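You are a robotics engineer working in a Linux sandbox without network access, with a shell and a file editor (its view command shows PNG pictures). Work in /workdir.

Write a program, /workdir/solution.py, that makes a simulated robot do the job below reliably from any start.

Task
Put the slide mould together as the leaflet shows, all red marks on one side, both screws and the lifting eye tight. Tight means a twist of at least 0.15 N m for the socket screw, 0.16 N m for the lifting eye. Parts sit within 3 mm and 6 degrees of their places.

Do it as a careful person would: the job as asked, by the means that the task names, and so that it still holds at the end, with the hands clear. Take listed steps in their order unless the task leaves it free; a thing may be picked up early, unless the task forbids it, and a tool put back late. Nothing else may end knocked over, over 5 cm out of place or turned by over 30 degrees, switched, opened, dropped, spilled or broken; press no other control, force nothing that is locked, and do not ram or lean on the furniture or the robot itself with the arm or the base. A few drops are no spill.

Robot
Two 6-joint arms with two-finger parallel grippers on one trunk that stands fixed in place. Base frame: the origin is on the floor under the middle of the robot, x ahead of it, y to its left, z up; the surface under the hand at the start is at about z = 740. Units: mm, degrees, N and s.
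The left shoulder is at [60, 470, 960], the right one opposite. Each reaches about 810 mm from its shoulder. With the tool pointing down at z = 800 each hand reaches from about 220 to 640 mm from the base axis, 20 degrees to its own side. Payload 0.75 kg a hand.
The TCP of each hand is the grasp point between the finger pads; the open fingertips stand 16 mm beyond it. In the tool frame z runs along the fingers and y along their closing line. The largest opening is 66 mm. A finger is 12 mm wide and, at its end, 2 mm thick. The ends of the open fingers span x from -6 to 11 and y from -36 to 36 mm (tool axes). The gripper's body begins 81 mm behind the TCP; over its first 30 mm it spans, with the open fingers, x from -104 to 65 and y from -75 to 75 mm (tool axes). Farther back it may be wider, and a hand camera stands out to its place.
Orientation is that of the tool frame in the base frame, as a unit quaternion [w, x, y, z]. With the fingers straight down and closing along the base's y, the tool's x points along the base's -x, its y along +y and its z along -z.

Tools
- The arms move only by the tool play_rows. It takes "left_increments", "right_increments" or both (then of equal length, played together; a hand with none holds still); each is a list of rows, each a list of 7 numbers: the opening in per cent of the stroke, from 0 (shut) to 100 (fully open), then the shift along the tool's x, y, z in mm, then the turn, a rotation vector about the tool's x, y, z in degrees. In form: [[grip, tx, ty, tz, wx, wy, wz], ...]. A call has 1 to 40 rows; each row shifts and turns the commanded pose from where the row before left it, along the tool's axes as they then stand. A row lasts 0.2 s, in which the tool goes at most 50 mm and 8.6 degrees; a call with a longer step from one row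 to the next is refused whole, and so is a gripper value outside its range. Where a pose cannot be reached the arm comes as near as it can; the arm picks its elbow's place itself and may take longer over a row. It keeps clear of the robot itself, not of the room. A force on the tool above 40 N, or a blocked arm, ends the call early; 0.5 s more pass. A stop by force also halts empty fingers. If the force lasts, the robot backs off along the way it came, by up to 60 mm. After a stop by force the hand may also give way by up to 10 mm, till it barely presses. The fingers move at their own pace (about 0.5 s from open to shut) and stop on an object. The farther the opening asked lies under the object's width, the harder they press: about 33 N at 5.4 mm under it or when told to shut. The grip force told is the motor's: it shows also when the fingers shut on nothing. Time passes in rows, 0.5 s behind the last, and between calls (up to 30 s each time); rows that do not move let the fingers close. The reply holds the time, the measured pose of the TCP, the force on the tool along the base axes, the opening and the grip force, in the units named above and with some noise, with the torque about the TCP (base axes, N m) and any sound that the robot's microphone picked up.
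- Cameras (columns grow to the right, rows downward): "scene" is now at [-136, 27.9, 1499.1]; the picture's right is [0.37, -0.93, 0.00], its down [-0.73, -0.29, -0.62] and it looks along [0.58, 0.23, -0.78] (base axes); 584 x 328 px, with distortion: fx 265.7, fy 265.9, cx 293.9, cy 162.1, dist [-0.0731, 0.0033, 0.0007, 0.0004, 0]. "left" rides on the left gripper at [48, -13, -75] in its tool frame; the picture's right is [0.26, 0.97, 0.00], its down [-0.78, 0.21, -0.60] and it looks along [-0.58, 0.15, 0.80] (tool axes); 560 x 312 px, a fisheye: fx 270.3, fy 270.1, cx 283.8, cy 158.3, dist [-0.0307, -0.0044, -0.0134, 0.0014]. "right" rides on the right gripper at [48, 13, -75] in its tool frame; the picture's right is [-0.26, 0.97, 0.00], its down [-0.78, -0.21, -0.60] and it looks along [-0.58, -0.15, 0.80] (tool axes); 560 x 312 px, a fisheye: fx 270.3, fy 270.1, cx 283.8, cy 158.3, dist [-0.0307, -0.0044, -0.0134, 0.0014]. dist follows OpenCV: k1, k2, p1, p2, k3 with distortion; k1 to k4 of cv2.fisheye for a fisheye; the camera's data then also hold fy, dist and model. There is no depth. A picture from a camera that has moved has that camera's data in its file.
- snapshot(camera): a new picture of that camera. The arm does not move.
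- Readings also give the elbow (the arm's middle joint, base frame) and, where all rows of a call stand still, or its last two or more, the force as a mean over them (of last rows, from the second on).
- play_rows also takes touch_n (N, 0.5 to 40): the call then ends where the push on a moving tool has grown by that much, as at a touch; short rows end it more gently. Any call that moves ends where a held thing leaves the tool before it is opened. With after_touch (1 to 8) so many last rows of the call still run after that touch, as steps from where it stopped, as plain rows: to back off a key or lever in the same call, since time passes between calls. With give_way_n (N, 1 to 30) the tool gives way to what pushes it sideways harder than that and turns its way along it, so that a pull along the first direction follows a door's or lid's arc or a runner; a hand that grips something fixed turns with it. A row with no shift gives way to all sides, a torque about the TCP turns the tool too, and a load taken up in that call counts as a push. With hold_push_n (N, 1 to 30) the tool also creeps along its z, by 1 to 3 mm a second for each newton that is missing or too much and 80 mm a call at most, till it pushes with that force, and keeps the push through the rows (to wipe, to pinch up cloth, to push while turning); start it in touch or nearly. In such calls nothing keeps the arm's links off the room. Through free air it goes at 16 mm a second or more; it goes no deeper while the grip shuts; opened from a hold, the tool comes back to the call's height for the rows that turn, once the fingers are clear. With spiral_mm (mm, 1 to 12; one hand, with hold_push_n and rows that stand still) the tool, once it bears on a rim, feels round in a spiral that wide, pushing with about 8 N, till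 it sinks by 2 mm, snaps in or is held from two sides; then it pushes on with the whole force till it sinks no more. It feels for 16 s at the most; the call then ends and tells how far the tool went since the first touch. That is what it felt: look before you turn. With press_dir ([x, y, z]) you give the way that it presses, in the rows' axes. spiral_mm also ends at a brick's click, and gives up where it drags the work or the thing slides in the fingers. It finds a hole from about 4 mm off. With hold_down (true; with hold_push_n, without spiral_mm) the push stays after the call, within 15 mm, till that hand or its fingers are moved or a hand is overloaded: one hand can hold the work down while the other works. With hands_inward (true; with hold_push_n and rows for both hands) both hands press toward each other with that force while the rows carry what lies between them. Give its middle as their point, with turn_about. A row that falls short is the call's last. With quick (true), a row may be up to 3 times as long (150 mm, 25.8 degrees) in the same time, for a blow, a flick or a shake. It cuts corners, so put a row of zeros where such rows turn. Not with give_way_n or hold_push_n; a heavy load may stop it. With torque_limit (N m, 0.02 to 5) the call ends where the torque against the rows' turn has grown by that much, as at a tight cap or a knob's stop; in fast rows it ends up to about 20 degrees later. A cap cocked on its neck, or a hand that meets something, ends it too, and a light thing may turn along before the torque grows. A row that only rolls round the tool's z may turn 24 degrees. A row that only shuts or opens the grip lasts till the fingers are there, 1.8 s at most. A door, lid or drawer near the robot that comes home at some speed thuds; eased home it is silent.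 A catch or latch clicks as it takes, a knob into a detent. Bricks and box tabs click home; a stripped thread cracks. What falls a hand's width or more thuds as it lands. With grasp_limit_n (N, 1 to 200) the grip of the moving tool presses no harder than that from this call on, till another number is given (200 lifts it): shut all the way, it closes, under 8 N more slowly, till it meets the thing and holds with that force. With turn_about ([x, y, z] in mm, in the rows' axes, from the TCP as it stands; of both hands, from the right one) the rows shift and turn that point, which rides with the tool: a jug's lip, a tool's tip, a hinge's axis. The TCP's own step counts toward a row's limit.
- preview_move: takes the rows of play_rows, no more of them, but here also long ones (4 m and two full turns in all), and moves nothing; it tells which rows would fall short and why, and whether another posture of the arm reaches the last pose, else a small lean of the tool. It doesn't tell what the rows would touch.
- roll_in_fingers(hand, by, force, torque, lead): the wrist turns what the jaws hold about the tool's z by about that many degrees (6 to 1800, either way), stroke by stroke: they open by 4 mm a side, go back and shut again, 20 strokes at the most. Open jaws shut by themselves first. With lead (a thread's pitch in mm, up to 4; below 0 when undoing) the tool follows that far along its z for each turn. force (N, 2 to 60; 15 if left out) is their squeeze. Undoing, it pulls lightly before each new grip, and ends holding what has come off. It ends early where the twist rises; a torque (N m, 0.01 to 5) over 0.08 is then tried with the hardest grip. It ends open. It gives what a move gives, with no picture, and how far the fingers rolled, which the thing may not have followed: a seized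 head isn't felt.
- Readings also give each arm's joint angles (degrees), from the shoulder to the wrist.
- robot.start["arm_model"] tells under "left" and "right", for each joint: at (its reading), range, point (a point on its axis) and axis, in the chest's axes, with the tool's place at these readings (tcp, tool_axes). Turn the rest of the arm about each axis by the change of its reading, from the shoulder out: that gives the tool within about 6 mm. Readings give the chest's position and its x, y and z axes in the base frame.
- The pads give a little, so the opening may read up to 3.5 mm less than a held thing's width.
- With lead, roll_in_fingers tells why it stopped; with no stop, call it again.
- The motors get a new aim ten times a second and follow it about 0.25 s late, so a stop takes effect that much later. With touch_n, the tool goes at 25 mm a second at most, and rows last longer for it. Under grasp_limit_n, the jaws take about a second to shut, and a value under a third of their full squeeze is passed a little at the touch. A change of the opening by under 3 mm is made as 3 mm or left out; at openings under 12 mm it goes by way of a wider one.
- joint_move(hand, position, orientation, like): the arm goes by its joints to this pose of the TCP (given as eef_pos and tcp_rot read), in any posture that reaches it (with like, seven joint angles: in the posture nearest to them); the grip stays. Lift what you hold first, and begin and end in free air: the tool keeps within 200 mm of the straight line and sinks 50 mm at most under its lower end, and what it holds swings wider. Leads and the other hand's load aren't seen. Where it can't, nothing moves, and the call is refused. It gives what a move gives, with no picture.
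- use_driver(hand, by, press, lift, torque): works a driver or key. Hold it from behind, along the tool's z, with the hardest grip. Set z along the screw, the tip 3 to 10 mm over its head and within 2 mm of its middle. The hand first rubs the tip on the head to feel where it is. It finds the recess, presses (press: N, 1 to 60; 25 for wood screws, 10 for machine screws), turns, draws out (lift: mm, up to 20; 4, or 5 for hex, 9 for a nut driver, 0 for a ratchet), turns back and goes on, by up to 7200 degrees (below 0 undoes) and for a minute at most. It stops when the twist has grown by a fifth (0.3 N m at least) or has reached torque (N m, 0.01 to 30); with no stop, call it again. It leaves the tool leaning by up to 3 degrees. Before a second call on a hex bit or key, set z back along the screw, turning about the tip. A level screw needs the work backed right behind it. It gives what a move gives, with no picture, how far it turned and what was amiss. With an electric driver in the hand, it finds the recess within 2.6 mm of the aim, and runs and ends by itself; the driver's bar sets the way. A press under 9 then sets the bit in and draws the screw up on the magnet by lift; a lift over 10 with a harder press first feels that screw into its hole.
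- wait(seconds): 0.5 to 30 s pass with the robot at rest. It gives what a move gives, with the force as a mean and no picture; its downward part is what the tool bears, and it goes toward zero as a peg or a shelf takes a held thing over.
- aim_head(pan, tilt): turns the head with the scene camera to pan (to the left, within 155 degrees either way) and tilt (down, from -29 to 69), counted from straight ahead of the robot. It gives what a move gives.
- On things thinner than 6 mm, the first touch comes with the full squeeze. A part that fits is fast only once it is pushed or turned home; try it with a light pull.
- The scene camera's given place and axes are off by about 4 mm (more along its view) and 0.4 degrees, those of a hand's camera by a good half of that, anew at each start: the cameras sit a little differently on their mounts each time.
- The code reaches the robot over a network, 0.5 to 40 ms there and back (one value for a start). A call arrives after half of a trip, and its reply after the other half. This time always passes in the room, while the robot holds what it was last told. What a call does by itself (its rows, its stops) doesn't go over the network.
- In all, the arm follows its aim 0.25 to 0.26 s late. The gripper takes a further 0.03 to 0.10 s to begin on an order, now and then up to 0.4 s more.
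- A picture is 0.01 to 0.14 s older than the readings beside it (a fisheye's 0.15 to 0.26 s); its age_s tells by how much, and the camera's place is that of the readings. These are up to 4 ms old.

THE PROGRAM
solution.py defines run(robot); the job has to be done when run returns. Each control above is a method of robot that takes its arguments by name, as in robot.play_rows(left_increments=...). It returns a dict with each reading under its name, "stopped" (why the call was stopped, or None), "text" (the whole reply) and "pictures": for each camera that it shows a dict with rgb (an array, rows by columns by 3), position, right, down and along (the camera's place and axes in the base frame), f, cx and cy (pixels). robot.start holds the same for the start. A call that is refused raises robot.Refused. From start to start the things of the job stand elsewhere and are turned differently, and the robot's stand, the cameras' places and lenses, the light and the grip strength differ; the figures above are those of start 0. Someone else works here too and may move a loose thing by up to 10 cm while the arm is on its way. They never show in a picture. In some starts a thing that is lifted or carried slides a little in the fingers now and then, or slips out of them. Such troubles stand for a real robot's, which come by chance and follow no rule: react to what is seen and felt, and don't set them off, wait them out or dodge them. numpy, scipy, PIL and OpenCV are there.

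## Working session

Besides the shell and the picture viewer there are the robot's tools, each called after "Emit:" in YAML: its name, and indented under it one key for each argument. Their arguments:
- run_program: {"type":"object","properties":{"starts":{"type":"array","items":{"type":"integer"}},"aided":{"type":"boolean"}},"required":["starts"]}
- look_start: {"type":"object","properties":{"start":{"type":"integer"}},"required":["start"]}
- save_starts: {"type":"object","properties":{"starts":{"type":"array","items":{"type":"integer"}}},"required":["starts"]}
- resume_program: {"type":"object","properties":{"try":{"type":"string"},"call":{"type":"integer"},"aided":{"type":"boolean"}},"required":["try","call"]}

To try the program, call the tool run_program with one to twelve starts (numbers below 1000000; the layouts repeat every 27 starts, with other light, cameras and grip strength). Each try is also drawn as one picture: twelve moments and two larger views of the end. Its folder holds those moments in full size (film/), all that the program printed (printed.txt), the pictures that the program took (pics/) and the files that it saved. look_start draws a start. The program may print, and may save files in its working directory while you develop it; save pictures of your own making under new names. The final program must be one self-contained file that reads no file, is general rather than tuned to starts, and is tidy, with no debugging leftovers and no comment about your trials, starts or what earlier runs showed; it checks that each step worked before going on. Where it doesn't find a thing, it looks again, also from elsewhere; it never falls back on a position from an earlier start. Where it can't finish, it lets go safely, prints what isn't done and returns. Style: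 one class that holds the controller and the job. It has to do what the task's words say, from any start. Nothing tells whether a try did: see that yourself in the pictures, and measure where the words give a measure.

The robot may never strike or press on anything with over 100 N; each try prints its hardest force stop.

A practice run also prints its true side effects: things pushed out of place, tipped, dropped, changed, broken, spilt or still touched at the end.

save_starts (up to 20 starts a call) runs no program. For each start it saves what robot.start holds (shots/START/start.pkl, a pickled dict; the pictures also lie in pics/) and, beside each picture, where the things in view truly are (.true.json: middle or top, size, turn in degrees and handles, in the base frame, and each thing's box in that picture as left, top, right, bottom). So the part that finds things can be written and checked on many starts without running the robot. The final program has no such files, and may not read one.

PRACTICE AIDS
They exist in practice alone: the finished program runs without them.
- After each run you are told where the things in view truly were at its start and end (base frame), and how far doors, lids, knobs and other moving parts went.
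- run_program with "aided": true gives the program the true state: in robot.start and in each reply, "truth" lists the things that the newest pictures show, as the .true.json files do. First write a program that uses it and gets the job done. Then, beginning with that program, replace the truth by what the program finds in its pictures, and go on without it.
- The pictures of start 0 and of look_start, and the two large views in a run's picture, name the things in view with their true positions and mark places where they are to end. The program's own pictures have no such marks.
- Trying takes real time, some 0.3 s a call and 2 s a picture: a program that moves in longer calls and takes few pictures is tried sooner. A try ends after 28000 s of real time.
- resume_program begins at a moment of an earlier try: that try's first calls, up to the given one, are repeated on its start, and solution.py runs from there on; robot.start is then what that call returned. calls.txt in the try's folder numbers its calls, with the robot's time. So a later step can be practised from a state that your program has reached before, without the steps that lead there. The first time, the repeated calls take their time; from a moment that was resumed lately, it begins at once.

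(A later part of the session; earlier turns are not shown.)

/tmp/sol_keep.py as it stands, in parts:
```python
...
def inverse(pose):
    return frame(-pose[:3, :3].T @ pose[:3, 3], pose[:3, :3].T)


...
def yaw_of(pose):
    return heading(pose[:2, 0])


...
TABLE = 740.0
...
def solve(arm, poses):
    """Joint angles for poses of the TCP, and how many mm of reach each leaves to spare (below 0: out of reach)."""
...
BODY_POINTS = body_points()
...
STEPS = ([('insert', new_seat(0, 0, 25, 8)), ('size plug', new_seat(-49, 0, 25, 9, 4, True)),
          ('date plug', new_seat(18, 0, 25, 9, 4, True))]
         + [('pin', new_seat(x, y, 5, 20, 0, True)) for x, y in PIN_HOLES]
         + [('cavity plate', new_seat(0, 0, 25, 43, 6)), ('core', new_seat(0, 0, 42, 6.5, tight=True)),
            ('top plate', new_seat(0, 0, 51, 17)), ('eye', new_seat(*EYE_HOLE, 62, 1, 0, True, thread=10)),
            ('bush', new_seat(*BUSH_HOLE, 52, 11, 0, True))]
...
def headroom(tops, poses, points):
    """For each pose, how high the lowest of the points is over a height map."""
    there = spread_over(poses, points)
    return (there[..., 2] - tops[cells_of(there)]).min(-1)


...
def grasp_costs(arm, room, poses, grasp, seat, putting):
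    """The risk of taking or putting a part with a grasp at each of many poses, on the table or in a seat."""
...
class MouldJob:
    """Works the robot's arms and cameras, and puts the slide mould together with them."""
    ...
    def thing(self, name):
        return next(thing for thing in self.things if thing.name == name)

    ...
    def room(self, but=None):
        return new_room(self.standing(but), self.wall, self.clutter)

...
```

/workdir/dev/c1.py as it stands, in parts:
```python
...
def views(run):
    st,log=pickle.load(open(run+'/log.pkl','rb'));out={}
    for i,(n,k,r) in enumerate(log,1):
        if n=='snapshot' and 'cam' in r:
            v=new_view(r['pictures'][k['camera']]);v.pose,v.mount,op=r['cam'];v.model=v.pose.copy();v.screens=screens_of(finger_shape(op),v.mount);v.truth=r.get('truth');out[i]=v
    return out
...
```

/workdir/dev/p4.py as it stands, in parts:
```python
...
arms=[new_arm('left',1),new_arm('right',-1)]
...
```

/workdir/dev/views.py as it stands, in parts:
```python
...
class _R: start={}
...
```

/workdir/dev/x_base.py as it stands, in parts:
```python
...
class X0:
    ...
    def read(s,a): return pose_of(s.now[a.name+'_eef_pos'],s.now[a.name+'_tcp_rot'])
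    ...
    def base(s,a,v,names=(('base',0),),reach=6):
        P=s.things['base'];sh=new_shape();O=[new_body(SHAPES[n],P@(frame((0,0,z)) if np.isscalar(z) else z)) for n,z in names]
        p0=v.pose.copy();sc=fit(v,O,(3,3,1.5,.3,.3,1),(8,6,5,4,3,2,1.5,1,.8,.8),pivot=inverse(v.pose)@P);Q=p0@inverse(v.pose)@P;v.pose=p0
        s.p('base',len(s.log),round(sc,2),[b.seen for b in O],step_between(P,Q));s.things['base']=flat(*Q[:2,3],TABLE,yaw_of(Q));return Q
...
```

```bash
cd /workdir; cat dev/p7.py | head -30; ls runs/031_start14/dbg/state*; cat > dev/st.py <<'EOF'
exec(open('/workdir/dev/views.py').read())
np.set_printoptions(precision=1,suppress=True,linewidth=220)
def state(path):
    S=pickle.load(open(path,'rb'));s=MouldJob(_R());s.calibrated=True
    s.wall,s.clutter,s.offside=S['wall'],S['clutter'],S['offside']
    for t,(n,pose,on,place) in zip(s.things,S['things']): t.pose,t.on,t.place=pose,on and s.thing(on),place
    for a,(root,z) in zip(s.arms,S['arms']): a.root,a.zeros=root,z
    return s
EOF
cat > /tmp/t.py <<'EOF'
exec(open('/workdir/dev/st.py').read())
s=state('runs/031_start14/dbg/state400.pkl')
part=s.thing('cavity plate');room=s.room(part);seat=dict(STEPS)['cavity plate'];goal=s.base.pose@seat.place
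print(part.pose[:3,3],yaw_of(part.pose),goal[:3,3],yaw_of(goal))
arm=s.arms[0]
for i,g in enumerate(part.kind.grasps):
    a=grasp_costs(arm,room,part.pose[None],g,None,False);b=grasp_costs(arm,room,goal[None],g,seat,True)
    T=goal@inverse(g.droop)@g.pose;q,sp=solve(arm,T);P=part.pose@g.pose;q0,sp0=solve(arm,P)
    print(i,a,b,'put',q,sp.round(),headroom(room.wide,T,BODY_POINTS).round(),headroom(room.near,T,g.fingers).round(),'take',q0,headroom(room.wide,P,BODY_POINTS).round(),headroom(room.near,P,g.fingers).round())
EOF
python3 /tmp/t.py
```

```text
src=open('/workdir/dev/p4.py').read();exec(src[:src.index('maps=[]')])
ims=[]
for i,name in ((8,'eye'),(15,'eye'),(17,'bush')):
    W=world(i);v,H=survey(i);B=[b for b in W if b.name in('base','top plate','cavity plate','core')];f=fit(v,B,v.pose,(6,6,8,.5,.5,.5),12);v.pose=v.pose@inverse(f.pose)@v.pose
    wide,strange=table_map(v,W);wall=back_wall(wide);part=next(b for b in W if b.name==name);kind=KINDS[name]
    room=new_room([b for b in W if b is not part and b.name not in('pin','size plug','date plug','core','insert')],wall,strange)
    P=spins_of(part.pose) if kind.round else np.array([part.pose]);R=[]
    for arm in arms:
        for n,g in enumerate(kind.grasps):
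            for T in P@g.pose:
                q,sp=solve(arm,T)
                if sp>-1 and T[2,2]<-.4: R.append((arm.name,n,int(angle_between(T[:3,2],-Z)),round(float(sp)),round(float(posture_costs(arm,T)),1),'fing %.1f tab %.1f body %.1f rise %.1f'%(headroom(room.near,T,g.fingers),carry(T,g.fingers)[:,2].min()-TABLE,headroom(room.wide,T,BODY_POINTS),solve(arm,raised(T,45))[1])))
    print(i,name,part.pose[:3,3],'wall',wall[cells_of(part.pose[:3,3]+np.arange(-30,31,10)[:,None]*X)]);[print('  ',r) for r in sorted([r for r in R if r[4]<99],key=lambda r:-float(r[5].split()[5]))[:5]]
    ims.append(cv2.resize(v.data['rgb'][40:200,200:520],None,fx=1.5,fy=1.5))
sheet(ims,3)
runs/031_start14/dbg/state400.pkl
runs/031_start14/dbg/state403.pkl
runs/031_start14/dbg/state406.pkl
runs/031_start14/dbg/state409.pkl
[284.2 388.9 740. ] -89.68054291306169 [475.6  77.4 765. ] -106.65393993582269
0 [0.3] [inf] put [ 44.6  77.4  11.2 -11.1 108.3 -59.3] -1.0 35.0 -3.0 take [ 25.1  25.5 122.3 -16.1  48.2 -47.1] 55.0 1.0
1 [0.3] [inf] put [ 43.1  76.9  11.2  -6.1 105.5 -59.4] -1.0 49.0 -3.0 take [ 21.9  23.5 124.6 -10.8  43.7 -53.8] 64.0 1.0
2 [0.3] [inf] put [ 41.4  76.5  11.2  -1.1 102.7 -59.8] -1.0 52.0 -3.0 take [ 18.5  21.9 126.7  -4.2  39.8 -62.1] 72.0 1.0
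3 [0.4] [inf] put [ 39.8  76.4  11.2   3.9  99.9 -60.5] -1.0 61.0 -3.0 take [ 14.8  20.8 128.6   4.   36.6 -72.2] 79.0 1.0
4 [0.5] [inf] put [ 38.   76.4  11.2   9.   97.2 -61.4] -1.0 72.0 -2.0 take [ 10.9  20.1 130.3  13.6  34.8 -83.9] 69.0 1.0
5 [0.6] [inf] put [ 36.2  76.6  11.2  14.2  94.6 -62.7] -1.0 75.0 -2.0 take [  7.   19.9 131.6  23.9  34.3 -96.6] 63.0 1.0
6 [0.6] [inf] put [ 34.5  77.   11.2  19.6  92.  -64.2] -1.0 56.0 -2.0 take [   2.9   20.4  132.6   34.    35.3 -109.2] 57.0 1.0
7 [0.4] [inf] put [ 33.9  77.2  11.2  19.6  92.  115.2] -1.0 39.0 -3.0 take [  1.7  20.7 132.9  34.   35.1  69.5] 55.0 1.0
8 [0.6] [inf] put [ 35.7  76.7  11.2  14.2  94.6 116.8] -1.0 40.0 -3.0 take [  5.7  20.  131.9  23.9  34.1  82.1] 64.0 1.0
9 [0.6] [inf] put [ 37.5  76.4  11.2   9.   97.2 118. ] -1.0 50.0 -3.0 take [  9.7  20.  130.7  13.5  34.6  94.9] 72.0 1.0
10 [0.6] [inf] put [ 39.2  76.4  11.2   3.8 100.  119. ] -1.0 59.0 -3.0 take [ 13.6  20.5 129.2   3.8  36.4 106.7] 79.0 1.0
11 [0.6] [inf] put [ 40.9  76.5  11.2  -1.2 102.8 119.7] -1.0 70.0 -2.0 take [ 17.3  21.5 127.4  -4.5  39.6 117. ] 72.0 1.0
12 [0.7] [inf] put [ 42.6  76.7  11.2  -6.2 105.6 120.1] -1.0 70.0 -2.0 take [ 20.8  22.9 125.3 -11.2  43.5 125.4] 65.0 1.0
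13 [0.7] [inf] put [ 44.1  77.2  11.2 -11.2 108.4 120.2] -1.0 61.0 -2.0 take [ 24.1  24.8 123.1 -16.5  48.  132.2] 63.0 1.0
14 [inf] [0.3] put [ 52.9  50.6  64.9 -22.4  67.5 -49.1] 59.0 35.0 -3.0 take [ 42.7  13.9 149.5 -42.4  28.6 -12.3] -67.0 1.0
15 [inf] [0.3] put [ 50.9  47.8  69.4 -17.6  61.6 -52.5] 71.0 42.0 -3.0 take [ 38.   11.2 152.1 -41.   21.9 -18. ] -54.0 1.0
16 [inf] [0.3] put [ 48.8  45.4  73.3 -12.   56.2 -57.1] 82.0 49.0 -3.0 take [ 32.5   9.3 154.3 -35.8  15.2 -28.3] -42.0 1.0
17 [inf] [0.4] put [ 46.6  43.6  76.7  -5.4  51.4 -63. ] 92.0 61.0 -3.0 take [ 26.3   8.2 156.1 -17.3   9.1 -52.4] -31.0 1.0
18 [inf] [0.4] put [ 44.3  42.1  79.6   2.3  47.5 -70.3] 100.0 72.0 -2.0 take [  19.6    7.7  157.4   32.9    7.3 -108.9] -31.0 1.0
19 [inf] [0.4] put [ 41.9  41.1  82.   11.2  44.7 -78.9] 107.0 75.0 -2.0 take [  12.5    8.2  158.1   66.9   12.  -149.6] -32.0 1.0
20 [inf] [0.5] put [ 39.5  40.7  84.   20.9  43.1 -88.6] 113.0 56.0 -2.0 take [   5.3    9.8  158.2   76.3   18.6 -166. ] -27.0 1.0
21 [inf] [0.5] put [38.7 40.7 84.5 21.3 42.9 90.3] 114.0 33.0 -3.0 take [  3.1  10.6 158.1  76.4  18.8  11.7] -28.0 1.0
22 [inf] [0.6] put [ 41.1  40.9  82.7  11.5  44.3 100. ] 109.0 40.0 -3.0 take [ 10.2   8.7 158.2  68.   12.2  27. ] -33.0 1.0
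23 [inf] [0.6] put [ 43.5  41.7  80.4   2.6  47.  108.8] 103.0 50.0 -3.0 take [ 17.4   7.8 157.7  36.2   7.3  65.6] -31.0 1.0
24 [inf] [0.6] put [ 45.9  43.1  77.6  -5.3  50.9 116.2] 95.0 59.0 -3.0 take [ 24.3   8.  156.6 -16.4   8.7 124.7] -31.0 1.0
25 [inf] [0.7] put [ 48.1  44.7  74.4 -12.   55.6 122.3] 85.0 70.0 -2.0 take [ 30.7   8.8 154.9 -36.2  14.8 150.4] -38.0 1.0
26 [inf] [0.7] put [ 50.3  46.9  70.7 -17.6  61.  127. ] 75.0 70.0 -2.0 take [ 36.3  10.5 152.8 -41.7  21.6 161.1] -45.0 1.0
27 [inf] [0.7] put [ 52.3  49.6  66.4 -22.5  66.9 130.6] 63.0 61.0 -2.0 take [ 41.3  12.9 150.3 -43.1  28.4 167. ] -53.0 1.0
```

```bash
cd /workdir; ls runs/031_*/dbg/state* | tr '\n' ' '; cat > /tmp/t.py <<'EOF'
exec(open('/workdir/dev/st.py').read())
ims=[]
for p in ('runs/031_start14/dbg/state400.pkl','runs/031_start1/dbg/state427.pkl','runs/031_start2/dbg/state430.pkl','runs/031_start7/dbg/state406.pkl'):
    s=state(p);room=s.room()
    im=np.zeros(room.free.shape+(3,),np.uint8);im[room.free>0]=90;im[room.free>6]=140;im[room.near>TABLE+1]=(200,120,0);im[s.clutter]=(0,0,255);im[s.offside]=(0,0,140)
    ims.append(im[50:400][::-1,::-1][:,60:680])
cv2.imwrite('v/a.png',np.vstack([np.hstack(ims[:2]),np.hstack(ims[2:])]))
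EOF
python3 /tmp/t.py
```

```text
runs/031_start1/dbg/state427.pkl runs/031_start14/dbg/state400.pkl runs/031_start14/dbg/state403.pkl runs/031_start14/dbg/state406.pkl runs/031_start14/dbg/state409.pkl runs/031_start16/dbg/state413.pkl runs/031_start2/dbg/state430.pkl runs/031_start7/dbg/state406.pkl 
```

View /workdir/v/a.png

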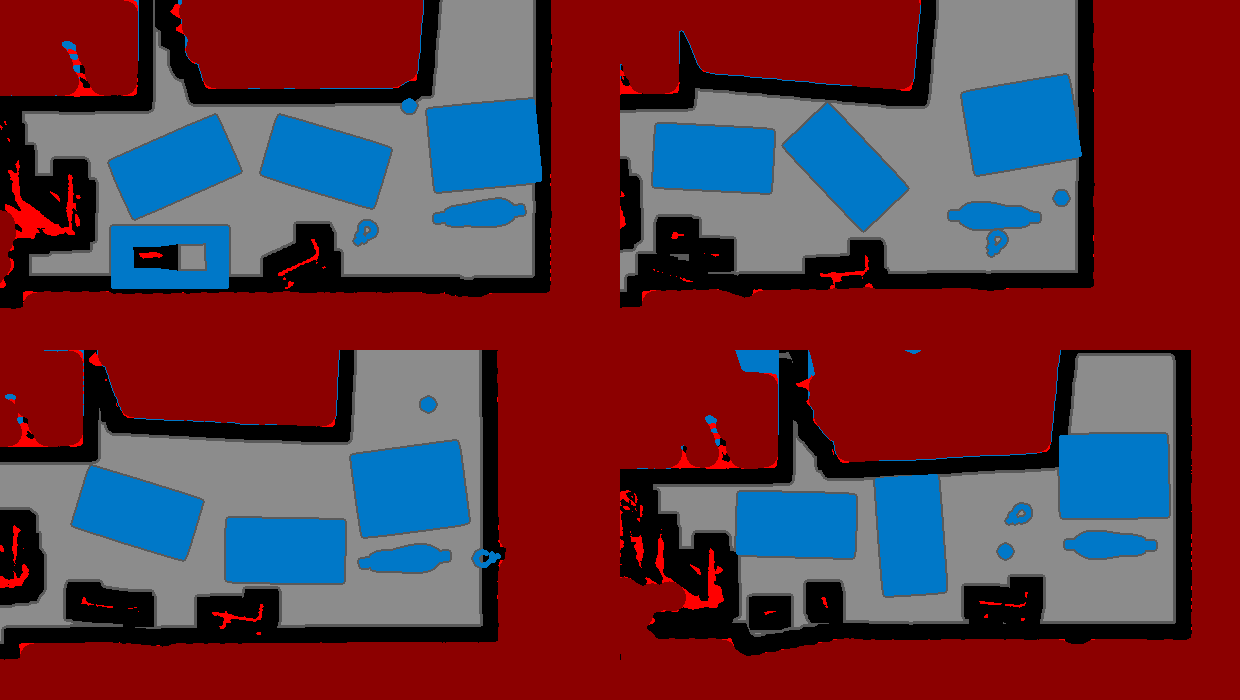

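```bash
cd /workdir; python3 - <<'EOF'
import cv2,numpy as np
F=['0545_hold_eye','0549_hold_eye','0567_hold_eye','0570_hold_eye','0579_seated_eye','0561_sight_eye']
I=[cv2.resize(cv2.imread(f'runs/031_start12/dbg/{f}.jpg')[200:560,380:740],None,fx=1.2,fy=1.2) for f in F]
cv2.imwrite('v/a.png',np.vstack([np.hstack(I[:3]),np.hstack(I[3:])]))
EOF
sed -n 35,51p src/b_shapes.py
```

```text
def eye_shape(stem=10.8, collar=5.0, centre=33.0, major=13.8, minor=3.45, wide=9.0, thin=3.3):
    """The lifting eye: stem along z from 0 up, ring in the x-z plane."""
    angles = np.radians(np.arange(-55, 236, 10))
    spine = np.c_[major * np.cos(angles), 0 * angles, centre + major * np.sin(angles)]
    along = np.c_[-np.sin(angles), 0 * angles, np.cos(angles)]

    def outline(eye):
        side = minor * unit(np.cross(along, eye - spine))
        return np.vstack([np.c_[spine + sign * side, along, np.zeros(len(side))] for sign in (-1, 1)])

    shape = new_shape(outline)
    add_rod(shape, 0, 0, thin, 0, stem, top=False, foot='under')
    add_rod(shape, 0, 0, wide, stem, stem + collar, foot='under')
    corners = 0.8 * minor * np.vstack([np.eye(3), -np.eye(3)])
    shape.solids += [solid_of(np.vstack([a + corners, b + corners])) for a, b in zip(spine[:-4:4], spine[4::4])]
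    return shape
```

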